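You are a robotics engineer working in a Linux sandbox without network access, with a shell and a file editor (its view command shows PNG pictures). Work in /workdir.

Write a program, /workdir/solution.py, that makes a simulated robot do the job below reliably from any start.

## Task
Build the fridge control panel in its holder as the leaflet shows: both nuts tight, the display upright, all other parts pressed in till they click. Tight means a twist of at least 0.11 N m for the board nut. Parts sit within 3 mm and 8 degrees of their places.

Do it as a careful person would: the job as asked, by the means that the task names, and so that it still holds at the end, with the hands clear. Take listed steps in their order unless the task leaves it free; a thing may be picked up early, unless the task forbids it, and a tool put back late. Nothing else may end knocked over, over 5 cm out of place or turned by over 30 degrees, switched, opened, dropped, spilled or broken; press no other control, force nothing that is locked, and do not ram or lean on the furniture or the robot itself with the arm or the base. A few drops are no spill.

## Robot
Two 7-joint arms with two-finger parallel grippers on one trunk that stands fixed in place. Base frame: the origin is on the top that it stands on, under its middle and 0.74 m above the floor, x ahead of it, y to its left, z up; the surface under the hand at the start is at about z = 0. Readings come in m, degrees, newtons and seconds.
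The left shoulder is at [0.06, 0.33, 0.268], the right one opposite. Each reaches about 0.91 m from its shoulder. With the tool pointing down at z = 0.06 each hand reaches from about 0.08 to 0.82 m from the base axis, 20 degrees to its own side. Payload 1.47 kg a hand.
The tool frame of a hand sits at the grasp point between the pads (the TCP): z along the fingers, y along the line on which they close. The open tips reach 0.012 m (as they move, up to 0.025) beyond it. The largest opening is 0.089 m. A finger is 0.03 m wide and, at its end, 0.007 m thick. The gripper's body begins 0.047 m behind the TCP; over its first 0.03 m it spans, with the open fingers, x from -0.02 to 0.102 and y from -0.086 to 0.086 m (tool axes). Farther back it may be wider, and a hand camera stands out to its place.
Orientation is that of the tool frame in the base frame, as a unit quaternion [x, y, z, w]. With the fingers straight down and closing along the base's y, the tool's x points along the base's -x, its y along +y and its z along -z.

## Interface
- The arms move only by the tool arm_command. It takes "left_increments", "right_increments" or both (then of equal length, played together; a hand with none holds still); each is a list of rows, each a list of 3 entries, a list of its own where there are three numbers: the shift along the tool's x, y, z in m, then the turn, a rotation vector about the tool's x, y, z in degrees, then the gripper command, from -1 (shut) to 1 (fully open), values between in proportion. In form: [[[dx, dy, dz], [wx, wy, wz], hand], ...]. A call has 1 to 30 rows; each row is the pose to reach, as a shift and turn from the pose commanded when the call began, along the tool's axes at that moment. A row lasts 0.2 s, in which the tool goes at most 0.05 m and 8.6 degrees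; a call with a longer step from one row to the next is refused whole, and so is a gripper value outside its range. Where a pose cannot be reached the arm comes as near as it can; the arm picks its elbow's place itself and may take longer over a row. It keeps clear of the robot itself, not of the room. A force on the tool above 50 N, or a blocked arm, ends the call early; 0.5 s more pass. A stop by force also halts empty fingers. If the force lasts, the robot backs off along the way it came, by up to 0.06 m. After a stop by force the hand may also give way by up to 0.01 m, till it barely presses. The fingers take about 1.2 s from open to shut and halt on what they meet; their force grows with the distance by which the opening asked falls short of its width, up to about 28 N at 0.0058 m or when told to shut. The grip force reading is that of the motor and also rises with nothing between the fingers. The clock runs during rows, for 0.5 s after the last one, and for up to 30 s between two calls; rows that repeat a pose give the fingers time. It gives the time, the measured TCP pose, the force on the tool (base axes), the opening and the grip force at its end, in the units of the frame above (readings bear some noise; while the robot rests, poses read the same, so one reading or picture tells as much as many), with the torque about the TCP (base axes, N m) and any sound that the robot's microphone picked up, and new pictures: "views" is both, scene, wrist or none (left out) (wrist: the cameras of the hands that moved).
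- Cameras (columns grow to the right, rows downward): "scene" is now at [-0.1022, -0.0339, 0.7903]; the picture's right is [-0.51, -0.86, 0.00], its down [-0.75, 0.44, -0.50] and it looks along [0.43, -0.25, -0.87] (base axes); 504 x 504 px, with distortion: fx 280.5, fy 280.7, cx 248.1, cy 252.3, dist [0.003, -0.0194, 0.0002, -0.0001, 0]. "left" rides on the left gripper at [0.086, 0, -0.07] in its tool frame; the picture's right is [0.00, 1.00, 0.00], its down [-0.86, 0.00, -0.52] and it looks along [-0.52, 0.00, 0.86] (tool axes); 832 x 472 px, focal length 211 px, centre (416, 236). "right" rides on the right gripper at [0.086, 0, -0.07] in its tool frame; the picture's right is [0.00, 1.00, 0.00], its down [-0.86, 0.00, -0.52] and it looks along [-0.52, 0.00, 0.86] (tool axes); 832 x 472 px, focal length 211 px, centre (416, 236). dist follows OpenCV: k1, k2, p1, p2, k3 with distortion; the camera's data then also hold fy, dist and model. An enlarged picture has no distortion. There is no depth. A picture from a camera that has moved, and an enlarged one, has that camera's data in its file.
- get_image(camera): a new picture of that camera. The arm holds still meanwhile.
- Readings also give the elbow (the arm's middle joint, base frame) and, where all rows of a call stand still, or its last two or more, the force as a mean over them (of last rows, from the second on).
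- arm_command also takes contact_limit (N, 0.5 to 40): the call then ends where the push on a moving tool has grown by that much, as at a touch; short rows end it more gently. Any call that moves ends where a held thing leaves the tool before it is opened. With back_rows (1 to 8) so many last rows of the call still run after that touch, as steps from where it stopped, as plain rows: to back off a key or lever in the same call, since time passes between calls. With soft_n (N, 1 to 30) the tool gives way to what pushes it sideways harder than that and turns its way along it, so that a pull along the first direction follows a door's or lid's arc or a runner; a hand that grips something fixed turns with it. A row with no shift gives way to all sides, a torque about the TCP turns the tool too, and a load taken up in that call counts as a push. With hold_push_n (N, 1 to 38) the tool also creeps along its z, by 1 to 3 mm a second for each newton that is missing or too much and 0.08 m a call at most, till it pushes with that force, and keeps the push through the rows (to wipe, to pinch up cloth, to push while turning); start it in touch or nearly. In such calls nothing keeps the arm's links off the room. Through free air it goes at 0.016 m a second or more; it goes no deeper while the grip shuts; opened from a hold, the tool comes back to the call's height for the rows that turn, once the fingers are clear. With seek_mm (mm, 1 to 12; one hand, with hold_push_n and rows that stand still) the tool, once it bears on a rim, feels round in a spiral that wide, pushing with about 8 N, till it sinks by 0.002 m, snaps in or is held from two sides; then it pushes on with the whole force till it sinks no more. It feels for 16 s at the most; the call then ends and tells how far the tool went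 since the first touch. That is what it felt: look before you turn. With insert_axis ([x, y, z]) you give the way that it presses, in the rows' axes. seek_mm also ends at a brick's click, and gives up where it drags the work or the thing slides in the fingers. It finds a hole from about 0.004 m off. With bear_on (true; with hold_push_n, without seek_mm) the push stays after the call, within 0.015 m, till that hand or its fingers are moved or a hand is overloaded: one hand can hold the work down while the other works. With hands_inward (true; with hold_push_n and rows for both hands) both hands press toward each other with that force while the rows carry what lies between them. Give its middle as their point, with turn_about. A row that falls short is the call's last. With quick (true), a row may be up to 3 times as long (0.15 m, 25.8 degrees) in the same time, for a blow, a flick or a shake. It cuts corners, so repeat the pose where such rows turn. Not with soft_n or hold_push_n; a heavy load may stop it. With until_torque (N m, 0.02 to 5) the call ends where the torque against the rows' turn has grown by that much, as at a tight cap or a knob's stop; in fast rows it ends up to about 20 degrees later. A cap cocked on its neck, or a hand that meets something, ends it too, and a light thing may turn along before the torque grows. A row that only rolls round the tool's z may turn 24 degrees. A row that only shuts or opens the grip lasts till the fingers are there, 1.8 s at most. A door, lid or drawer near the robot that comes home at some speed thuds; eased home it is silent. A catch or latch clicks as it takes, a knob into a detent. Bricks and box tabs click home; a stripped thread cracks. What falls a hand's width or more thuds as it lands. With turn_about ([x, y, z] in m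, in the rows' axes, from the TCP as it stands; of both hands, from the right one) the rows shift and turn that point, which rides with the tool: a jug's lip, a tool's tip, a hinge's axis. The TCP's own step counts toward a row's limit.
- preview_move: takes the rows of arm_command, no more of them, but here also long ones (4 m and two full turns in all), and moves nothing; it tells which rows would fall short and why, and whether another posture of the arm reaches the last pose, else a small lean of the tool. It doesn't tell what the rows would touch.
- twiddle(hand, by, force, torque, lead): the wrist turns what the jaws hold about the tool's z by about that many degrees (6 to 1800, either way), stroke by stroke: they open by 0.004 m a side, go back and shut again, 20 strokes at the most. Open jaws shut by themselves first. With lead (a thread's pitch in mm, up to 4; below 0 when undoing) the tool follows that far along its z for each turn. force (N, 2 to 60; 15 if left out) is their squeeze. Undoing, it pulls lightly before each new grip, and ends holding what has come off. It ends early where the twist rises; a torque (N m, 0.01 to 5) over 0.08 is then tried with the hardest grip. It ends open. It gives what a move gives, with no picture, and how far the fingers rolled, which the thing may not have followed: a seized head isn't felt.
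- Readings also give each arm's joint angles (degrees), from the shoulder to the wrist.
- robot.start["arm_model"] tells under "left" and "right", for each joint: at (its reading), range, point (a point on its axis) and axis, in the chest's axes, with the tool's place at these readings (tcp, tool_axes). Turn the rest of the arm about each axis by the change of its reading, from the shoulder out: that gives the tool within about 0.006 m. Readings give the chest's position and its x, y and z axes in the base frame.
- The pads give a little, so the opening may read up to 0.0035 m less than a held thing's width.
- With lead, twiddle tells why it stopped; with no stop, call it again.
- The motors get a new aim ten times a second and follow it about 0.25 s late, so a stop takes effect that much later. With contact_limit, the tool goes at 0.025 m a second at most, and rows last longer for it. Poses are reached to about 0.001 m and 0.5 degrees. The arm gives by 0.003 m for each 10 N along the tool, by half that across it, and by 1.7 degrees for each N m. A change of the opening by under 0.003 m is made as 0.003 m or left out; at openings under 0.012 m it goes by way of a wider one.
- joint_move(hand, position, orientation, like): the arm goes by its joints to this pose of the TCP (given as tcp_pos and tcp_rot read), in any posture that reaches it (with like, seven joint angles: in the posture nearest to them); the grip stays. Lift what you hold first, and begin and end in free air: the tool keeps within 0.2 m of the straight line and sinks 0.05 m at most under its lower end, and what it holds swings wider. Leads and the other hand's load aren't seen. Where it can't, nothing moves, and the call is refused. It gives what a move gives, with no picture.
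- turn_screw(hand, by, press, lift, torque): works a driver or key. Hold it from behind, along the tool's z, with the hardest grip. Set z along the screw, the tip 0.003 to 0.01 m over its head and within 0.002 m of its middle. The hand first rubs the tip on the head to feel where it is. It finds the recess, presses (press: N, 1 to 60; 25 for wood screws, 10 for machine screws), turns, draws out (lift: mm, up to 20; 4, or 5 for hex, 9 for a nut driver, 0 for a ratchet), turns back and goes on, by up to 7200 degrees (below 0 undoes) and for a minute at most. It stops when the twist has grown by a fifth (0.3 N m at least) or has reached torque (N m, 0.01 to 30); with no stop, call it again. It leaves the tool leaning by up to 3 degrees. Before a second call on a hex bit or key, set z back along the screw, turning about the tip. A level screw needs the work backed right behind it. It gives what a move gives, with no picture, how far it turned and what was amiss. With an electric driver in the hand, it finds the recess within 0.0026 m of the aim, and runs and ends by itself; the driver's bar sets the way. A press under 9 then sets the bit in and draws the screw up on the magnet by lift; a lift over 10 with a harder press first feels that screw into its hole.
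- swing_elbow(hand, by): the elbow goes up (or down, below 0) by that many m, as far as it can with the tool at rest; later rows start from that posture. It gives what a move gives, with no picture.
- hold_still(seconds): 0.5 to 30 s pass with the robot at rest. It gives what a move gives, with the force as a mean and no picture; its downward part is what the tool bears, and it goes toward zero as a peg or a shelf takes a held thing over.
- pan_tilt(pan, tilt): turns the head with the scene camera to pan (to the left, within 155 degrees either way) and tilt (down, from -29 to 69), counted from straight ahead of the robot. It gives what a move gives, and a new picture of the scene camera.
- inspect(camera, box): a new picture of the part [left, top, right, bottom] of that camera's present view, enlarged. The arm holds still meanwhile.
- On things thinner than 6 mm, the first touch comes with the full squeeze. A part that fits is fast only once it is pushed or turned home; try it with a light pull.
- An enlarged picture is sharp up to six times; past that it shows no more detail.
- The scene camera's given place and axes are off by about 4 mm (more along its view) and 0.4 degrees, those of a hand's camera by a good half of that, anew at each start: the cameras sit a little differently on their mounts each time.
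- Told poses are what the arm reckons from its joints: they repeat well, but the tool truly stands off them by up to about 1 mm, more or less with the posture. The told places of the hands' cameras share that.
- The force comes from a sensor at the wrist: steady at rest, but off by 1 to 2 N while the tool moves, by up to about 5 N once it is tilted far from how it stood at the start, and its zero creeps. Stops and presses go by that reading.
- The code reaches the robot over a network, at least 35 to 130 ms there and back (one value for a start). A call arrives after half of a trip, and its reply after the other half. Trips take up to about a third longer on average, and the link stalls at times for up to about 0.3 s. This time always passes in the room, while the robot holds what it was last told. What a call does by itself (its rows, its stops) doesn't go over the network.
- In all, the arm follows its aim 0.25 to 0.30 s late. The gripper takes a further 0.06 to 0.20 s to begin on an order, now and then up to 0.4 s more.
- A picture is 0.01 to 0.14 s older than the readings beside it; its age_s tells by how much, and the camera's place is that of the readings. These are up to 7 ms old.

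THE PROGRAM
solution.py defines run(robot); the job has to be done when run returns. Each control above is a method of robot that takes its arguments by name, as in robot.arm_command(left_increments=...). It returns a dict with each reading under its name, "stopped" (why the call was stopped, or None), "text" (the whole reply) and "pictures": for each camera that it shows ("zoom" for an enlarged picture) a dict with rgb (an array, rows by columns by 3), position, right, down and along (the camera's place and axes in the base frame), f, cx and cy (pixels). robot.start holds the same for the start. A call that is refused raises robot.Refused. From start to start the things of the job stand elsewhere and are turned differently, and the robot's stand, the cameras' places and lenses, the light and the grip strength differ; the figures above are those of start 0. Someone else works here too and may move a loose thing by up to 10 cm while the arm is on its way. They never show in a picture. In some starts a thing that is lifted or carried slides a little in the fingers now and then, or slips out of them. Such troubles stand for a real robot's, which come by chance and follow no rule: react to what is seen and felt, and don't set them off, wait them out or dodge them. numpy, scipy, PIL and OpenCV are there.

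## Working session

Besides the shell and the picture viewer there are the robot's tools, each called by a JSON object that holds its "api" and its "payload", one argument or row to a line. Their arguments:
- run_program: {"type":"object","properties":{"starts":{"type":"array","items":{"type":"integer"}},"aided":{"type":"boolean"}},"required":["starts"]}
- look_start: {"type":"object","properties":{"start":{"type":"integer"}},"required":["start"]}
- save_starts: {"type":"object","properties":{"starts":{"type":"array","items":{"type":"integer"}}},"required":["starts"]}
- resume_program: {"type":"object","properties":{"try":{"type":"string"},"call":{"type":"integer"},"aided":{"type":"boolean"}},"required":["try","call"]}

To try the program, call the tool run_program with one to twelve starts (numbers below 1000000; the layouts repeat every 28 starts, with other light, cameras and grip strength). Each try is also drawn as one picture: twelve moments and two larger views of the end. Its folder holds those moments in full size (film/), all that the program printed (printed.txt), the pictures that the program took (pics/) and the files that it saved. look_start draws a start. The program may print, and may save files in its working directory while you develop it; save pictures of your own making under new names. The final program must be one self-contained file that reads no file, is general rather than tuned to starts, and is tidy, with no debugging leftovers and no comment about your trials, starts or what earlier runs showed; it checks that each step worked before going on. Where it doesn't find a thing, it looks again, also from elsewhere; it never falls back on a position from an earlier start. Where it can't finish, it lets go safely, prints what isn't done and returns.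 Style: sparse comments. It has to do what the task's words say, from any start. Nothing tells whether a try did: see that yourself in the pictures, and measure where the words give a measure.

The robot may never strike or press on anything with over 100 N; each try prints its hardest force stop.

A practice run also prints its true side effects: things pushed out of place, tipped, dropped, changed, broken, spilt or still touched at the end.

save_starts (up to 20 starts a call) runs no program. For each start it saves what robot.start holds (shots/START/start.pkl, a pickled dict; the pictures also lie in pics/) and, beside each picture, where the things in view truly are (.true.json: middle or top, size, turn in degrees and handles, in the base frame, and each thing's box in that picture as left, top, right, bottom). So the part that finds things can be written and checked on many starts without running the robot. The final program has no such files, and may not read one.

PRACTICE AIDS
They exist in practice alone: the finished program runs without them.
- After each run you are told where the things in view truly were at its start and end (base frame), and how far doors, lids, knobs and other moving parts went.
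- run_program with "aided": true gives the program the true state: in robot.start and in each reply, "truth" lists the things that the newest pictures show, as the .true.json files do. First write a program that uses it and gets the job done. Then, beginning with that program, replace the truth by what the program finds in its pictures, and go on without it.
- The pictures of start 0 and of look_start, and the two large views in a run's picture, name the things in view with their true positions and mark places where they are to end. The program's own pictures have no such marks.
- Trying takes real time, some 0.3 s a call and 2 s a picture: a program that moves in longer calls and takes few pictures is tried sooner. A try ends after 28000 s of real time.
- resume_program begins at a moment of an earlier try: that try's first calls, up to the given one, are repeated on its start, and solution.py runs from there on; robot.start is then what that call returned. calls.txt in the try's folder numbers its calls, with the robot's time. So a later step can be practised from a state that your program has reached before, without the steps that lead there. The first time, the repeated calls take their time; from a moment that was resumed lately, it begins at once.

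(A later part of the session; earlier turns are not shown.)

```bash
cd /workdir && grep -v stroke runs/036_start283/trace.txt | cut -c1-200 | grep -n "" | sed -n '/fuse/,$p' | awk -F: '{ $1=""; print }' | awk '$1>=470 && $1<=545 || /Trying/' | head -50; cat src/60_job.py
```

```text
  472 t798 sink 3.6 of 13 F[0.1 0.8 0.4]
  478 t806   fit measure_base board s0.82 n308 d[-0.7  0.6  0. ] r[ 0.  0. -0.]  TRUE err[1.1 0.5 0. ] yaw0.1 tilt0 z[0.026, 0.052]
  478 t806   refine fuse s0.99 n96 d[ 0.1 -0.1  0. ] tilt0.0  TRUE err[1.1 0.4 0. ] yaw-0.1 tilt6 z[0.039, 0.046]
  486 t815 sink 8.9 of 15 F[-0.4  0.   0.3]
  486 t815 touch 4.9
  488 t819 HEARD snap
  489 t820 push True ((12, 20, 28, 37),)
  491 t821   refine fuse s0.92 n75 d[-0.3  0.5  0. ] tilt0.0  TRUE err[0.7 0.  0. ] yaw0.8 tilt18 z[0.034, 0.042]
  495 t829   best sight buzzer s0.97 m0.60 n70 d[0.1 0.2 0. ] tilt0.0  TRUE err[ 0.3  0.5 -0.5] yaw0.0 tilt0 z[0.0, 0.017]
  498 t834 sink 0.4 of 18 F[ 0.2 -0.2 -0.5]
  500 t837 RAISE take Trouble the buzzer is not where it was seen
 Trying again  the buzzer is not where it was seen.
  501 t839 fell_home False
  505 t842 examine 0.09 1s buzzer [394.9  31.1   4.2] TRUE err[-2.1  1.1  3.7] yaw0.0 tilt0 z[0.0, 0.017]
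  505 t842 search buzzer [394.9  31.1   4.2] TRUE err[-2.1  1.1  3.7] yaw0.0 tilt0 z[0.0, 0.017]
  508 t848   best sight buzzer s0.93 m0.60 n70 d[1.7 1.3 0. ] tilt0.0  TRUE err[-0.5  2.4  3.7] yaw0.0 tilt0 z[0.0, 0.017]
  513 t856 sink -0.2 of 18 F[ 0.2  0.3 -0.2]
  516 t859 take == buzzer right g16@0,0,13 o16.0 lean0 q[ 45.  15.   3. 121.  -1.  44. -57.]
  519 t863 measure_hold buzzer s0.00 hold[ 2.4 -0.2 33. ] TRUE err[-0.3  4.1  3.8] yaw0.0 tilt0 z[0.06, 0.077]
  519 t863   fit measure_base board s0.95 n217 d[ 0.5 -0.8  0. ] r[ 0.  0. -0.]  TRUE err[ 0.4 -0.   0. ] yaw0.1 tilt0 z[0.026, 0.052]
  524 t868 measure_hold buzzer s0.57 hold[ 2.5 -0.2 38.6] TRUE err[ 0.   4.5 -1.1] yaw0.0 tilt0 z[0.034, 0.051]
  524 t868   fit measure_base board s0.89 n149 d[0.  0.1 0. ] r[0. 0. 0.]  TRUE err[ 0.4 -0.   0. ] yaw0.1 tilt0 z[0.026, 0.052]
  527 t872 sink 4.5 of 10 F[-0.2  0.3  0.4]
  530 t877 push False ((9, 16),)
  539 t888 sink 9.8 of 12 F[0.3 0.3 0.2]
  539 t888 touch 5.8
  539 t888 RAISE fit Trouble the buzzer sits askew
 Trying again  the buzzer sits askew.
  544 t892 examine 0.04 5s buzzer [ 314.9 -126.3   29.1] TRUE err[-1.1  2.7 -2.4] yaw0.0 tilt48 z[0.027, 0.053]
 Trying again  the buzzer does not click.
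 Trying again  the buzzer is not where it was seen.
 Trying again  the buzzer is not where it was seen.
 Trying again  the buzzer is out of reach.
 Trying again  the buzzer does not click.
 Trying again  the buzzer has moved.
 Trying again  the buzzer is out of reach.
 Trying again  the buzzer has moved.
 Trying again  the buzzer has moved.
 Trying again  the buzzer is out of reach.
 Trying again  the buzzer has moved.
 Trying again  the buzzer has moved.


# ---------------------------------------------------------------- the job

NUT_WIDTH, NUT_OPENING = 0.02, 0.0255
PITCH = 0.8 * MM
SWEEP = 36  # degrees; a wider stroke would take the fingers into the parts on the board
TWIST = 0.18  # N m
TRIES = [(0, 0), (0, 0), *circle(0, 0, 2.2, 6)]  # mm beside the aim


@dataclass
class Seat:
    """Where a part belongs on its base, in mm: the place along it and the height of the part's foot when home.

    proud: how much higher it stands when merely put in. rim: how much higher it stands if it has missed.
    pin: the shape of a pin that it goes onto, the height of that shape, and how far the aim follows the pin.
    """
    base: Thing
    along: float
    height: float
    proud: float
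    rim: float
    pin: tuple = None

    @property
    def pose(self):
        return self.base.pose @ Pose((self.along * MM, 0, self.height * MM))


class Builder(Handler):
    def __init__(self, robot):
        super().__init__(robot)
        self.seats = {self.board: Seat(self.holder, 0, 26, 0, 9),
                      self.nuts[0]: Seat(self.board, STUDS[1], 2.5, 5.5, 10, (STUD, 2, 1)),
                      self.nuts[1]: Seat(self.board, STUDS[0], 2.5, 5.5, 10, (STUD, 2, 1)),
                      self.fuse: Seat(self.board, -98, 9, 4, 8),
                      self.buzzer: Seat(self.board, -32, 3, 2, 5),
                      self.relay: Seat(self.board, -62, 3, 2, 5),
                      self.display: Seat(self.board, 12, 3, 2, 5),
                      self.cover: Seat(self.holder, 0, 18, 1, 5.3),
                      **{cap: Seat(self.cover, along, 28, 1, 6, (STEM, 32, 0.6))
                         for cap, along in zip(self.caps, KEYS)}}

    def heard(self, sound):
        return sum(sound in each for each in self.link.sounds)

    def measure_plate(self, way):
        """A long part hides its seat, so the empty hand looks at that first, from where it will be with the part."""
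        arm, plate = self.active, self.holder.pose
        part, shape = (self.cover, NUT_PAIR) if self.board.fitted else (self.board, PLATE)
        if np.linalg.norm((part.pose.p - plate.p)[:2]) < 0.03:
            return
        arm.set_grip(FULL_OPENING)
        self.travel(arm, self.space(arm, air=0.005), [way.last])
        arm.settle(arm.tool.shifted(plate.R[:, 0] * 0.035 * np.sign(plate.R[:, 0] @ arm.tool.R[:, 0]) + EZ * 0.015))
        view = self.close_view(arm, plate(HOLDER.corners()), self.panel)
        pose, fit = fit_pose([view], shape, plate, LEVEL, (0.003, 0.003, 0.001, 0.01),
                             [(4 * MM, 0.7 * MM)] * 2 + [(0, 1), (0.015, 0.005)])
        if fit.score > 0.5:
            self.holder.pose = Pose.flat(*pose.p[:2], 0, pose.yaw)
        elif not part.strayed:
            raise Trouble('the back plate is not in sight')

    def measure_hold(self, view):
        """Finds the held thing in a view and returns its pose; a small one can only have slid down in the grip."""
        kind, grip, pose = self.held.kind, self.held.grip, view.tool @ self.hold
        if kind.long:
            swivel, pivot = 0.08 * grip.levels, Pose.flat(*pose((grip.along * MM, 0, grip.tip * MM)), pose.yaw)
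            search = [(8 * MM, MM), (0, 1), (4 * MM, 2 * MM), (0, 1), (0.1, 0.008), (swivel, 0.008)]
            spread = (0.004, 0.001, 0.002, 0.01, 0.05, 0.01 + swivel)
            pose, fit = fit_pose([view], kind.shape, pose, FREE, spread, search, pivot, reach=LONG_REACH)
        else:
            pose, fit = fit_between_pads(view, kind, pose, 0.3 * MM, 4 * MM)
        if fit.score < 0.35:
            raise Trouble(f'the {kind.name} has slid in the fingers')
        hold = view.tool.inv() @ pose
        if kind.long and fit.score > self.hold_score - 0.1 or np.linalg.norm(hold.p - self.hold.p) > 1.5 * MM:
            self.hold, self.hold_score = hold, fit.score
        return view.tool @ self.hold

    def measure_base(self, view, base):
        search = [(3 * MM, 0.6 * MM)] * 2 + [(0, 1)]
        pose, fit = fit_pose([view], base.kind.shape, base.pose, FLAT, (0.003, 0.003, 0.005), search)
        if fit.score < 0.35:
            raise Trouble(f'the {base.kind.name} is not in its place')
        base.pose = pose

    def aim(self, seat, pin):
        """Looks at the held part and its seat; returns the tool pose that brings it home, and the pin's offset."""
        thing, base = self.held, seat.base
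        self.check_hold()
        points = np.vstack([seat.pose(thing.kind.corners(0.025)), thing.pose(thing.kind.corners(0.005))])
        view = self.close_view(self.active, points, [thing, base, self.holder])
        view = view.behind([(thing.kind.shape, self.measure_hold(view))])
        if not thing.kind.long:
            self.measure_base(view, base)
        if seat.pin and pin is None:
            expected = base.pose @ Pose((seat.along * MM, 0, seat.pin[1] * MM))
            pose, fit = fit_pose([view], seat.pin[0], expected, (0, 1), (0.001, 0.001), [(1.6 * MM, 0.4 * MM)] * 2,
                                 reach=(0.7 * MM, 0.5 * MM))
            pin = (pose.p - expected.p) * seat.pin[2] * (fit.score > 0.5)
        pin = np.zeros(3) if pin is None else pin
        return seat.pose.shifted(pin) @ self.hold.inv(), pin

    def lower(self, seat):
        """Puts the held part into its seat, where it is left in the grip."""
        arm, thing = self.active, self.held
        hover = (max(seat.rim, 13 * thing.kind.long) + 4) * MM
        entered = (seat.proud + seat.rim) / 2 * MM
        may_rub = thing in (self.buzzer, self.relay, self.display, *self.caps)
        goal, pin = self.aim(seat, None)
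        for count, shift in enumerate(TRIES, 1):
            arm.settle(goal.shifted(EZ * hover))
            goal, pin = self.aim(seat, pin)
            arm.settle(goal.shifted(EZ * hover + seat.pose.R @ (*shift, 0) * MM))
            home = arm.tool.p[2] - hover
            arm.sink(hover + MM, 0.001, 3)
            self.check_hold()
            if arm.tool.p[2] - home > entered and count % 4 == 0 and may_rub:
                arm.play([arm.tool] * 3, hold_push_n=8, seek_mm=3)
                self.check_hold()
            if arm.tool.p[2] - home < entered:
                return
            arm.shift(EZ * (home + hover - arm.tool.p[2]), 0.004)
        raise Misfit(f'the {thing.kind.name} does not go into its place')

    def push(self, forces):
        """Pushes harder and harder, and steers against the arm's sideways sag; tells whether something clicked home."""
        arm, before = self.active, self.heard('snap')
        start, unloaded = arm.tool.p, arm.force
        aside = slant = np.zeros(3)
        for force in forces:
            arm.play([arm.tool.shifted(slant * force - aside)] * 6, hold_push_n=force)
            aside, drift = slant * force, (arm.tool.p - start) * [1, 1, 0]
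            if self.heard('snap') > before or np.linalg.norm(drift) > 5 * MM:
                break
            sideways = (arm.force - unloaded) * [1, 1, 0]
            slant = np.clip((aside - drift + sideways * GIVE / 2) / force, -GIVE / 2, GIVE / 2)
        arm.shift(EZ * (force * GIVE - 0.5 * MM) - aside)
        return self.heard('snap') > before

    def go_over(self, thing, seat):
        """Takes the shut fingers to above a part in its seat; returns the pose in which they touch it once home."""
        arm = self.active
        self.rise()
        arm.set_grip(0)
        top = seat.pose((-0.03 * thing.kind.long, 0, thing.kind.height + tip_depth(0)))
        headings = seat.pose.yaw + np.array([0, np.pi]) + np.pi / 2 * (thing is self.fuse)
        tools = [Pose(top, tool_down(heading)) for heading in headings]
        space = self.space(arm, self.panel + [thing])
        postures, cost, index = space.approaches(tools, self.ceiling() - top[2] + 0.032, arm.joints)
        order = np.argsort(cost + space.distance(postures, arm.joints))
        return tools[index[order[self.travel(arm, self.space(arm), postures[order])]]]

    def touch(self, thing, seat):
        """Puts the shut fingers on a part in its seat; returns by how much it stands above its home."""
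        arm, hover = self.active, (seat.rim + 3) * MM
        arm.settle(self.go_over(thing, seat).shifted(EZ * hover))
        above = arm.sink(hover + 4 * MM, 0.001, 2) - 4 * MM
        if above < -2.5 * MM:
            thing.pose = seat.pose
            self.lose(thing, 'is not in its place')
        return above

    def centre_fuse(self, seat):
        """Nudges the fuse, which lies on its clips, till it is between their end stops."""
        arm, fuse, length = self.active, self.fuse, FUSE.size[0] * MM
        upright = self.go_over(fuse, seat).R
        for _ in range(3):
            view = self.close_view(arm, seat.pose(FUSE.corners(0.03)), [fuse, self.board, self.holder])
            self.measure_base(view, self.board)
            lying = seat.pose.shifted(EZ * seat.proud * MM)
            fuse.pose, fit = refine([view], FUSE, lying, 3 * MM)
            along, across, _ = lying.inv()(fuse.pose.p)
            if fit.score < 0.5 or abs(across) > 3 * MM:
                self.lose(fuse, 'is not on its clips')
            if abs(along) < 0.5 * MM:
                return
            side = np.sign(along)
            arm.set_grip(length + 0.014)
            arm.settle(Pose(lying((-side * MM, 0, 12.5 * MM + tip_depth(length))), upright))
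            if arm.sink(0.01, 0.002, 3) < 2 * MM:
                arm.set_grip(length - 0.5 * MM - 2 * side * lying.inv()(arm.tool(EZ * tip_depth(length)))[0])
                arm.set_grip(length + 0.014)
            self.rise()

    def stroke(self, end, pace, torque):
        """Grips a nut anew and turns it up to a tool pose; tells whether the twist rose by torque before that."""
        arm, down = self.active, EZ * MM
        back, forth = (np.r_[np.arange(step, SWEEP, step), SWEEP, SWEEP] for step in (18, pace))
        arm.command([(0 * EZ, 0 * EZ, NUT_OPENING), *((-down, -EZ * angle, NUT_OPENING) for angle in back),
                     (-down, -EZ * SWEEP, 0)])
        if arm.opening < NUT_WIDTH - 4.5 * MM:
            raise Trouble('the nut has come off its stud')
        stopped = arm.command([(down, EZ * angle, 0) for angle in forth], until_torque=torque)['stopped']
        if stopped:
            arm.set_grip(NUT_OPENING)
            arm.settle(end)
        return bool(stopped)

    def tighten(self, end, free):
        """Turns a nut, briskly for the first free degrees, till it has borne the twist twice; tells whether it has."""
        stops = 0
        for turned in range(0, free + 1200, SWEEP):
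            pace, torque = (2, TWIST) if stops else (18 if turned < free else 6, 0.1)
            stops = stops + 1 if self.stroke(end, pace, torque) else 0
            if stops == 3:
                break
        self.active.set_grip(NUT_OPENING)
        return stops == 3

    def screw(self, nut, seat):
        """Runs a nut that sits on its stud down and tightens it."""
        arm = self.active
        arm.move(arm.tool @ Pose(R=turn(EZ * np.radians(SWEEP / 2))))
        end = arm.tool.shifted(EZ * (seat.pose.p[2] + 4.5 * MM + tip_depth(NUT_WIDTH) - arm.tool.p[2]))
        self.release(NUT_OPENING)
        above = seat.proud * MM
        for _ in range(3):
            arm.settle(end)
            tight = self.tighten(end, int(max(above - 1.4 * MM, 0) / PITCH * 360))
            above = self.touch(nut, seat)
            if tight and above < 1.8 * MM:
                return
            if not tight and above > (seat.proud - 1) * MM:
                nut.pose = seat.pose.shifted(EZ * above)
                raise Misfit('the nut does not take the thread')
            self.rise()
            arm.set_grip(NUT_OPENING)
            arm.settle(end.shifted(EZ * 0.02))
        raise GiveUp('a nut does not get tight')

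    def press(self, thing, seat):
        """Presses a part home with the finger tips."""
        for _ in range(3 if thing is self.fuse else 1):
            if thing is self.fuse:
                self.centre_fuse(seat)
            above = self.touch(thing, seat)
            if above > (seat.proud + seat.rim + 2) / 2 * MM:
                thing.pose = seat.pose.shifted(EZ * min(above, seat.rim * MM))
                raise Trouble(f'the {thing.kind.name} sits askew')
            if self.push((12, 20, 28, 37)):
                return
        thing.pose = seat.pose.shifted(EZ * seat.proud * MM)
        raise Misfit(f'the {thing.kind.name} does not click')

    def confirm(self, thing, seat):
        """Checks in a picture that a part is in its seat."""
        self.rise()
        kind = thing.kind
        view = self.close_view(self.active, seat.pose(kind.corners(0.02)), [thing, seat.base, self.holder])
        pose, fit = refine([view], kind, seat.pose, 3 * MM)
        if fit.score < 0.35 or np.linalg.norm(pose.p - seat.pose.p) > 4.5 * MM or pose.tilt > 0.03:
            thing.pose = pose
            raise Trouble(f'the {kind.name} does not sit in its place')
        thing.pose = Pose.flat(*pose.p[:2], seat.pose.p[2], pose.yaw)

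    def fell_home(self, thing):
        """Whether a long part that was lost above its seat has dropped into it."""
        seat, kind, last = self.seats[thing], thing.kind, self.last_seen.get(thing)
        if not kind.long or last is None or np.linalg.norm((last.p - seat.pose.p)[:2]) > 0.03:
            return False
        view = self.close_view(self.active, seat.pose(kind.corners(0.02)), [thing, self.holder])
        pose, fit = refine([view], kind, seat.pose, 3 * MM)
        return fit.score > 0.55 and np.linalg.norm(pose.p - seat.pose.p) < 3.5 * MM and pose.tilt < 0.02

    def insert(self, thing):
        """Brings a part into its seat and lets go of it; tells whether it is fast."""
        seat, kind = self.seats[thing], thing.kind
        self.fetch(thing, [seat.pose], self.measure_plate if kind.long else lambda way: None)
        before = self.heard('snap')
        self.lower(seat)
        if kind is NUT:
            self.screw(thing, seat)
            return True
        clicked = kind not in (BOARD, FUSE) and (self.heard('snap') > before or self.push((9, 16)))
        self.release(thing.width + min(thing.grip.spare, 8) * MM)
        return clicked

    def fit(self, thing, upside_down):
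        seat, lost, fast = self.seats[thing], not thing.pose, False
        try:
            if not (lost and self.fell_home(thing)):
                if lost:
                    self.search(thing)
                if thing.strayed and not thing.kind.long:
                    self.stand_up(thing, upside_down, lost)
                fast = self.insert(thing)
        except Stuck:
            fast = self.touch(thing, seat) < MM
        thing.pose = seat.pose
        if not fast and thing is not self.board:
            self.press(thing, seat)
        self.confirm(thing, seat)
        thing.fitted = True

    def install(self, thing):
        """Fits a part, and starts again from wherever it is if that goes wrong."""
        upside_down, self.ghosts = False, []
        for _ in range(14):
            try:
                self.recover()
                return self.fit(thing, upside_down)
            except Trouble as trouble:
                print(f'Trying again: {trouble}.')
                upside_down = isinstance(trouble, Misfit)
        raise GiveUp(f'the {thing.kind.name} could not be fitted')

    def build(self):
        self.prepare()
        for thing in self.seats:
            self.install(thing)

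    def withdraw(self):
        """Lets go safely and takes the hand clear."""
        arm = self.active
        try:
            self.recover()
            self.park(arm)
        except Trouble:
            with contextlib.suppress(Trouble):
                if self.holding():
                    arm.sink(max(self.held.pose.p[2], 0) + 0.005, 0.003, 2)
                    self.release()
                arm.shift(EZ * 0.05)


def run(robot):
    builder = Builder(robot)
    try:
        builder.build()
        print('The panel is built.')
    except (GiveUp, Trouble) as reason:
        left = ', '.join(thing.kind.name for thing in builder.seats if not thing.fitted)
        print(f'Stopped, because {reason}. Not fitted: {left}.')
    builder.withdraw()
```

```bash
cd /workdir && cat src/50_handling.py
```

```text
# ---------------------------------------------------------------- taking things and putting them down

TIPPING = (0, 58, 0)  # heading, lean and shift


def grasp(thing, grip, stance):
    """The tool's pose in the frame of a thing; if it leans, the edge of each pad slopes across the thing."""
    width, along, tip = np.array([grip.width, grip.along, grip.tip]) * MM
    heading, lean = np.radians([stance[0] + grip.heading, stance[1]])
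    R, side = tool_down(heading) @ turn(EY * lean), -np.sign(lean)
    slope = np.tan(abs(lean))
    low = max(min(tip, 3 * MM), tip - min(8 * MM, 0.02 * slope), MM - thing.pose.p[2])
    behind = side * max((tip - low) / slope, 3.3 * MM) if lean else (stance[2] - 0.9 * bool(stance[2])) * MM
    corner = (along + behind * np.cos(heading), behind * np.sin(heading), low)
    return Pose(corner - R @ ((0.9 + 15.8 * side) * abs(side) * MM, 0, tip_depth(width)), R)


def alike(a, b):
    """Whether two tool poses put the fingers in the same places."""
    return np.linalg.norm(a.p - b.p) < 0.012 and abs(a.R[:, 1] @ b.R[:, 1]) > 0.95 and a.R[:, 2] @ b.R[:, 2] > 0.98


def swerve(thing):
    """The sideways shift that takes a rising thing past the bulge of the right arm's foot."""
    foot, half = FEET[1, :3], np.array(thing.kind.size) * MM / 2
    away = (thing.pose(np.clip(thing.pose.inv()(foot), -half, half)) - foot) * [1, 1, 0]
    return unit(away) * max(0.08 - np.linalg.norm(away), 0)


@dataclass
class Way:
    """How to take a thing: the postures above it and its target, and the grasp after a turn that keeps its look."""
    first: np.ndarray
    last: np.ndarray
    label: Pose
    grasp: Pose


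class Handler(Bench):
    def __init__(self, robot):
        super().__init__(robot)
        self.held = self.hold = self.origin = None
        self.hold_score = 0.0
        self.failed = []  # tool poses at which a grasp has failed

    @property
    def panel(self):
        return [thing for thing in self.things if thing.fitted]

    def ceiling(self, skip=None):
        """A height that clears all things on the bench."""
        blocks = self.blocks([skip or self.held])
        return max((block.pose.p[2] + np.abs(block.pose.R[2]) @ block.half for block in blocks), default=0) + 0.012

    def rest_of(self, thing):
        """A list with the fuse's rest, if the thing lies in that or has just been taken from it."""
        source, rest = self.origin if thing is self.held else thing.pose, self.fuse_rest
        inside = thing is self.fuse and rest.pose and np.linalg.norm(source.p - rest.pose(FUSE_IN_REST.p)) < 0.007
        return [rest] if inside else []

    def grip_space(self, thing, foot):
        """The free space of the hand round a thing whose foot is at the given height."""
        skip = [thing] + self.rest_of(thing) + (self.panel if foot > 0.015 else [])
        return self.space(self.active, skip, thing.opening)

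    def over(self, thing, tools, foot, near):
        """Postures above tool poses that put the thing's foot at a given height, their cost and the poses' indices."""
        roll = 0.5 if thing.kind is NUT and foot > 0.02 else 0.0
        return self.grip_space(thing, foot).approaches(tools, max(self.ceiling(thing) - foot, 0.025), near, roll)

    def cramped(self, thing, tools):
        """How little room the open fingers have at tool poses."""
        fingers = hand_balls(thing.opening)[BODY:]
        balls = np.array([np.c_[tool(fingers[:, :3]), fingers[:, 3]] for tool in tools])
        gaps = block_gaps(balls, self.blocks([thing] + self.rest_of(thing)))
        gaps = np.minimum(gaps, np.maximum(self.clutter.gap(balls) - balls[..., 3], balls[..., 2] - 0.016))
        return np.clip(1 - gaps.min(1) / 0.008, 0, 1.5) ** 2

    def has_failed(self, tool):
        return any(alike(tool, failed) for failed in self.failed)

    def ways(self, thing, stances, targets):
        """Ways in which the active arm can take a thing and bring it to a target, else to a stage; the best first."""
        arm, kind = self.active, thing.kind
        grasps = [grasp(thing, thing.grip, stance) for stance in stances]
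        labels = [Pose(R=turn(EZ * yaw)) for yaw in np.linspace(0, 2 * np.pi, kind.turns or 24, endpoint=False)]
        picks = [thing.pinched @ label @ each for each in grasps for label in labels]
        first, cost, i = self.over(thing, picks, thing.pose.p[2], arm.joints)
        if len(first) and targets is None:
            targets = self.handy_stages(thing)
        if not len(first) or not targets:
            return []
        last, end_cost, j = self.over(thing, [target @ each for each in grasps for target in targets], targets[0].p[2],
                                      first[cost.argmin()])
        space = self.space(arm)
        cost = cost + self.cramped(thing, picks)[i] + 0.2 * space.distance(first, arm.joints)
        cost[np.array([self.has_failed(pick) for pick in picks])[i]] = np.inf
        cost = cost[:, None] + end_cost + 0.8 * space.distance(first[:, None], last)
        cost[(i // len(labels))[:, None] != j // len(targets)] = np.inf
        return [Way(first[a], last[cost[a].argmin()], labels[i[a] % len(labels)], grasps[i[a] // len(labels)])
                for a in np.argsort(cost.min(1, initial=np.inf)) if np.isfinite(cost[a]).any()]

    def stages(self, thing):
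        """Poses in which a thing may be put down for a new grip."""
        yaws = 12 if thing.kind.tipping else 6
        return [Pose.flat(*spot[:2], 2 * MM * (thing is self.fuse), yaw)
                for spot in self.free_spots(thing, 12) for yaw in np.arange(yaws) * 2 * np.pi / yaws]

    def handy_stages(self, thing):
        """The stages from which the right hand can go on with ease; a long thing goes back to where it was."""
        if thing.kind.long or thing is self.held and self.rest_of(thing):
            return [self.origin]
        stages, staged = self.stages(thing), replace(thing, pose=Pose())
        _, staged.grip, stances, _ = next(option for option in self.options(staged) if option[3])
        tools = [stage @ grasp(staged, staged.grip, stance) for stage in stages for stance in stances]
        space = self.space(self.right, [thing], staged.opening)
        space.other = FEET[:1]
        _, cost, index = space.approaches(tools, self.ceiling(thing), self.right.joints)
        handy = [i for i in index[cost < cost.min(initial=9) + 0.7] if not self.has_failed(tools[i])]
        return [stages[i] for i in sorted({i // len(stances) for i in handy})[:24]]

    def lose(self, thing, why='is not where it was seen'):
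        if thing.strayed and not thing.kind.long:
            self.ghosts.append((thing.kind.screen(2), thing.pose))
        self.last_seen[thing], thing.pose = thing.pose, None
        raise Trouble(f'the {thing.kind.name} {why}')

    def sight(self, thing):
        """Measures a loose thing from above."""
        kind, before = thing.kind, thing.pose
        view = self.close_view(self.active, before(kind.corners(0.02)), [thing, self.fuse_rest])
        guesses = [before] + ([Pose.flat(*before.p[:2], 0, before.yaw)] if kind.propped else lies(kind, before)[1:])
        _, pose, fit = best_fit([view], [(kind, guess) for guess in guesses], 5 * MM)
        if fit.score < 0.52:
            self.lose(thing)
        turned = wrap(pose.yaw - before.yaw, 2 * np.pi / max(kind.turns, 1))
        thing.pose = Pose(pose.p, turn(EZ * (before.yaw + turned - pose.yaw)) @ pose.R)
        if np.linalg.norm(pose.p - before.p) > 0.012 or abs(turned) > 0.3:
            raise Trouble(f'the {kind.name} has moved')

    def holding(self):
        return self.held is not None and -4.5 * MM < self.active.opening - self.held.width < 3 * MM

    def check_hold(self):
        self.held.pose = self.active.tool @ self.hold
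        if not self.holding():
            raise Trouble(f'the {self.held.kind.name} is not in the fingers')

    def take(self, thing, way):
        """Picks up the thing that the hand is above."""
        arm, kind = self.active, thing.kind
        self.sight(thing)
        goal = thing.pinched @ way.label @ way.grasp
        if self.grip_space(thing, thing.pose.p[2]).hand_clearance(goal.p[None], goal.R[None]) < -MM:
            raise Trouble(f'the {kind.name} needs another grip')
        self.failed.append(goal)
        back, on_panel = retreat(goal.p, goal.R), thing.pose.p[2] > 0.015
        arm.settle(goal.shifted(back * 0.018))
        unloaded = arm.force[2]
        arm.sink(0.018, 0.003, 5)
        if back[:2].any():
            arm.move(goal, MM, contact_limit=5)
        miss = arm.tool.p - goal.p
        if miss[2] > (2.5 if on_panel else 1.5) * MM or np.linalg.norm(miss) > 6 * MM:
            raise Trouble(f'the fingers do not get round the {kind.name}')
        arm.set_grip(0)
        self.held, self.hold_score, self.origin = thing, 0.0, thing.pinched @ way.label
        self.hold = goal.shifted(miss - goal.R[:, 1] * (miss @ goal.R[:, 1])).inv() @ self.origin
        if not self.holding():
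            self.release()
            self.lose(thing)
        self.failed.pop()
        if not (kind.long or kind.tipping or thing.grip.heading):
            view = arm.look(self.origin(kind.corners(0.015)))
            pose, fit = fit_between_pads(view, kind, view.tool @ self.hold, 2.5 * MM, 0.1 * MM)
            if fit.score > 0.5:
                self.hold = view.tool.inv() @ pose
        lift = max(self.ceiling() - thing.pose.p[2], 0.025)
        for height in [4 * MM] * int(on_panel) + [lift]:
            arm.move(goal.shifted((back + swerve(thing) / lift) * height), 0.01)
            if on_panel and unloaded - arm.force[2] > 1.2 + kind.long:
                arm.sink(height, 0.002, 5)
                self.release()
                raise Stuck(f'the {kind.name} holds on to the panel')
        self.check_hold()

    def bring(self, targets, near):
        """Carries the held thing to above one of the targets, and returns that one."""
        arm, thing = self.active, self.held
        if not targets:
            raise Trouble(f'there is no room for the {thing.kind.name}')
        tools = [target @ self.hold.inv() for target in targets]
        postures, cost, index = self.over(thing, tools, targets[0].p[2], near)
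        half = np.array(thing.kind.size[:2]) * MM / 2 + 3 * MM
        load = Block.between((*-half, 0), (*half, max(thing.kind.height, 0.02)), self.hold).balls(0.01)
        space = self.space(arm, [thing], load=load, air=0.004)
        order = np.argsort(cost + space.distance(postures, near))
        return targets[index[order[self.travel(arm, space, postures[order], self.check_hold)]]]

    def release(self, opening=None):
        self.active.set_grip(opening or self.held.opening)
        self.held = None

    def rise(self):
        arm = self.active
        lowest = self.held.pose.p[2] if self.held else arm.tool.p[2] - 0.032
        if lowest < self.ceiling() - 2 * MM:
            arm.shift(retreat(arm.tool.p, arm.tool.R) * (self.ceiling() - lowest), 0.01)

    def set_down(self, target):
        arm, thing = self.active, self.held
        with contextlib.suppress(Trouble):
            arm.settle((target @ self.hold.inv()).shifted(EZ * 0.01))
        arm.sink(0.026, 0.0015, 3)
        self.check_hold()
        self.release()
        self.rise()

    def put_down(self, near):
        thing = self.held
        target = self.bring(self.handy_stages(thing), near)
        self.set_down(target)
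        thing.pose = target.shifted(-EZ * target.p[2] * (target is not self.origin))

    def options(self, thing):
        """Arms, grips and stances for a thing, the handiest first, and whether each serves without a new grip."""
        kind = thing.kind
        options = [(self.right, kind.tipping, [TIPPING], True)] if kind.tipping and thing.pose.p[2] < 0.015 else []
        hands = (self.right, 13), (self.right, 6), (self.left, 13)
        for (arm, spare), rank, grip in itertools.product(hands, range(len(STANCES)), kind.grips):
            if rank < len(grip.stances):
                stances = [(heading, *stance) for heading in (0, 180) for stance in grip.stances[rank]]
                plain = arm is self.right and rank == 0 and not kind.tipping
                direct = kind.long or not grip.heading and (stances[0][1] != 0 if kind is FUSE else plain)
                options.append((arm, replace(grip, spare=spare), stances, direct))
        return sorted(options, key=lambda option: kind is FUSE and not option[3])

    def approach(self, thing, targets, before):
        """Takes a hand to above a thing; returns the way to take it, and whether that suits the targets."""
        for arm, thing.grip, stances, direct in self.options(thing):
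            self.use(arm)
            ways = self.ways(thing, stances, targets if direct else None)
            if ways:
                with contextlib.suppress(NoWay):
                    before(ways[0])
                    arm.set_grip(thing.opening)
                    return ways[self.travel(arm, self.space(arm, air=0.005), [way.first for way in ways])], direct
        self.failed.clear()
        self.lose(thing, 'is out of reach')

    def fetch(self, thing, targets, before=lambda way: None):
        """Takes a thing in a grip that suits its targets, if need be by way of a free spot, and brings it above one."""
        for _ in range(2):
            way, direct = self.approach(thing, targets, before)
            self.take(thing, way)
            try:
                if direct:
                    return self.bring(targets, way.last)
                self.put_down(way.last)
            except NoWay:
                self.failed.append(self.origin @ way.grasp)
                raise
        raise Trouble(f'the {thing.kind.name} is hard to get at')

    def tip_over(self, thing):
        """Gives a fallen thing a quarter turn: from upside down onto its side, or from there upright."""
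        forms, turned = FORMS[thing.kind.name], quarter_turns(thing.kind, 1)
        target = self.fetch(thing, [(stage @ turned).shifted(EZ * 0.012) for stage in self.stages(thing)])
        self.set_down(target)
        stand = target @ turned.inv()
        thing.kind = forms[forms.index(thing.kind) - 1]
        thing.pose = Pose.flat(*stand.p[:2], 0, stand.yaw + np.pi / 2 * (thing.kind is forms[0]))

    def stand_up(self, thing, upside_down, examined):
        """Sets a thing upright; upside_down tells that it may be so, though it does not look it."""
        if upside_down and thing.kind.name in FORMS:
            thing.kind = FORMS[thing.kind.name][2]
        for _ in range(5):
            if not examined and not self.examine(thing, thing.pose):
                self.lose(thing)
            if not thing.kind.tipping:
                return
            self.tip_over(thing)
            examined = False
        raise Trouble(f'the {thing.kind.name} does not stay upright')

    def recover(self):
        """Leaves the hand empty and above the things."""
        arm, thing = self.active, self.held
        if thing:
            thing.pose = arm.tool @ self.hold
        if self.holding():
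            self.rise()
            self.put_down(arm.joints)
            return
        if thing:
            self.last_seen[thing], thing.pose = thing.pose, None
            self.release()
        self.rise()
```

```bash
cd /workdir && cat dev/rp.py | head -60; cat dev/around.sh; cat dev/st.py | head -40; sed -n '/^ 49[0-9] /p;/^ 50[0-9] /p;/^ 51[0-9] /p' runs/036_start283/trace.txt | cut -c1-200; sed -n 490,520p runs/036_start283/calls.txt | cut -c1-160
```

```text
# replay helper: B,L=replay('019_start2') runs prepare() on the logged replies; view(B,L,k) gives the view of call k
from common import *
class Fake:
    class Refused(Exception): pass
    def __init__(s,L): s.L=L; s.start=L[0][2]; s.k=0
    def __getattr__(s,n):
        def g(**kw):
            if n=='inspect':
                s.k+=1
                while s.L[s.k][0]!='inspect': s.k+=1
                last=[r for _,_,r in s.L[:s.k] if 'right_tcp_pos' in r][-1]
                return {**last,**s.L[s.k][2]}
            j=s.k+1
            while s.L[j][0]!='inspect': j+=1
            return {**[r for _,_,r in s.L[:j] if 'right_tcp_pos' in r][-1],'stopped':None}
        return g
def replay(d):
    f=f'/tmp/rp_{d}.pkl'; L=loadlog('/workdir/runs/'+d)
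    for c,p in L[0][2]['pictures'].items():
        if 'rgb' not in p: p['rgb']=np.asarray(Image.open(glob.glob(f'/workdir/runs/{d}/pics/*_{c}.png')[0]).convert('RGB')) if glob.glob(f'/workdir/runs/{d}/pics/*_{c}.png') else np.zeros((472,832,3),np.uint8)
    B=Builder(Fake(L)); B.go=lambda *a:None
    B.prepare()
    return B,L
def view(B,L,k):
    while L[k][0]!='inspect': k-=1
    B.link.readings.update([r for _,_,r in L[:k] if 'right_tcp_pos' in r][-1])
    return getattr(B,L[k][1]['camera']).view(L[k][2]['pictures']['zoom'])
def truth(L,k,name):
    return [t for t in [r for _,_,r in L[:k+1] if r.get('truth')][-1]['truth'] if t['name']==name]
#!/bin/bash
# around.sh run pattern before after [nth]
n=$(grep -n "$2" /workdir/runs/$1/trace.txt | sed -n "${5:-1}p" | cut -d: -f1); sed -n "$((n-$3)),$((n+$4))p" /workdir/runs/$1/trace.txt | sed -E 's/ +/ /g; s/ r\[-?0\. -?0\. -?0\.\]//; s/ TRUE err/ e/; s/ m0.60//; s/ tilt0.0//; s/ t[0-9]+ / /; s/fit (measure_)?//; s/\[ /[/g' | cut -c1-150
# insertion statistics: st.py runprefix... [kind]
import sys,glob,re
kinds=sys.argv[-1].split(',')
for pre in sys.argv[1:-1]:
  for d in sorted(glob.glob(f'runs/{pre}*')):
    out=[];cur=None
    for l in open(d+'/trace.txt'):
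        m=re.search(r'take == (.*?) (right|left)',l)
        if m: cur=[m[1][:4]]; out.append(cur) if any(k in m[1] for k in kinds) else None
        if cur is None: continue
        m=re.search(r'fit aim .* s([\d.]+) .* d\[(.*?)\]',l)
        if m: cur.append('p('+','.join(m[2].split()[:2])+')')
        m=re.search(r'sink (-?[\d.]+) of (\d+)',l)
        if m and int(m[2]) in (10,11,13,15,18) and len(cur)>=1 and 'seen' in cur: cur.append(m[1])
        if 'measure_hold' in l and 'seen' not in cur: cur.append('seen')
        if 'HEARD snap' in l: cur.append('SNAP'); cur=None
        elif 'RAISE' in l: cur.append('X'); cur=None
        elif 'best sight' in l: cur=None
    print(d[5:],' | '.join(' '.join(x for x in c if x!='seen') for c in out if len(c)>1))
 491 t821   refine fuse s0.92 n75 d[-0.3  0.5  0. ] tilt0.0  TRUE err[0.7 0.  0. ] yaw0.8 tilt18 z[0.034, 0.042]
 495 t829   best sight buzzer s0.97 m0.60 n70 d[0.1 0.2 0. ] tilt0.0  TRUE err[ 0.3  0.5 -0.5] yaw0.0 tilt0 z[0.0, 0.017]
 498 t834 sink 0.4 of 18 F[ 0.2 -0.2 -0.5]
 500 t837 RAISE take Trouble the buzzer is not where it was seen
 501 t839 fell_home False
 505 t842 examine 0.09 1s buzzer [394.9  31.1   4.2] TRUE err[-2.1  1.1  3.7] yaw0.0 tilt0 z[0.0, 0.017]
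 505 t842 search buzzer [394.9  31.1   4.2] TRUE err[-2.1  1.1  3.7] yaw0.0 tilt0 z[0.0, 0.017]
 508 t848   best sight buzzer s0.93 m0.60 n70 d[1.7 1.3 0. ] tilt0.0  TRUE err[-0.5  2.4  3.7] yaw0.0 tilt0 z[0.0, 0.017]
 513 t856 sink -0.2 of 18 F[ 0.2  0.3 -0.2]
 516 t859 take == buzzer right g16@0,0,13 o16.0 lean0 q[ 45.  15.   3. 121.  -1.  44. -57.]
 519 t863 measure_hold buzzer s0.00 hold[ 2.4 -0.2 33. ] TRUE err[-0.3  4.1  3.8] yaw0.0 tilt0 z[0.06, 0.077]
 519 t863   fit measure_base board s0.95 n217 d[ 0.5 -0.8  0. ] r[ 0.  0. -0.]  TRUE err[ 0.4 -0.   0. ] yaw0.1 tilt0 z[0.026, 0.052]
490 821.2 s arm_command
491 821.3 s inspect
492 822.1 s arm_command
493 825.7 s arm_command
494 828.6 s joint_move
495 828.6 s inspect
496 831.1 s arm_command
497 831.9 s arm_command
498 833.7 s arm_command
499 835.5 s arm_command
500 837.3 s arm_command
501 839.4 s arm_command
502 841.1 s joint_move
503 841.2 s inspect
504 842.2 s joint_move
505 842.3 s inspect
506 846.1 s arm_command
507 848.1 s joint_move
508 848.2 s inspect
509 851.3 s arm_command
510 852.1 s arm_command
511 853.0 s arm_command
512 853.8 s arm_command
513 855.6 s arm_command
514 857.4 s arm_command
515 857.5 s inspect
516 859.3 s arm_command
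517 860.6 s joint_move
518 862.6 s joint_move
519 862.7 s inspect
520 865.2 s arm_command
```

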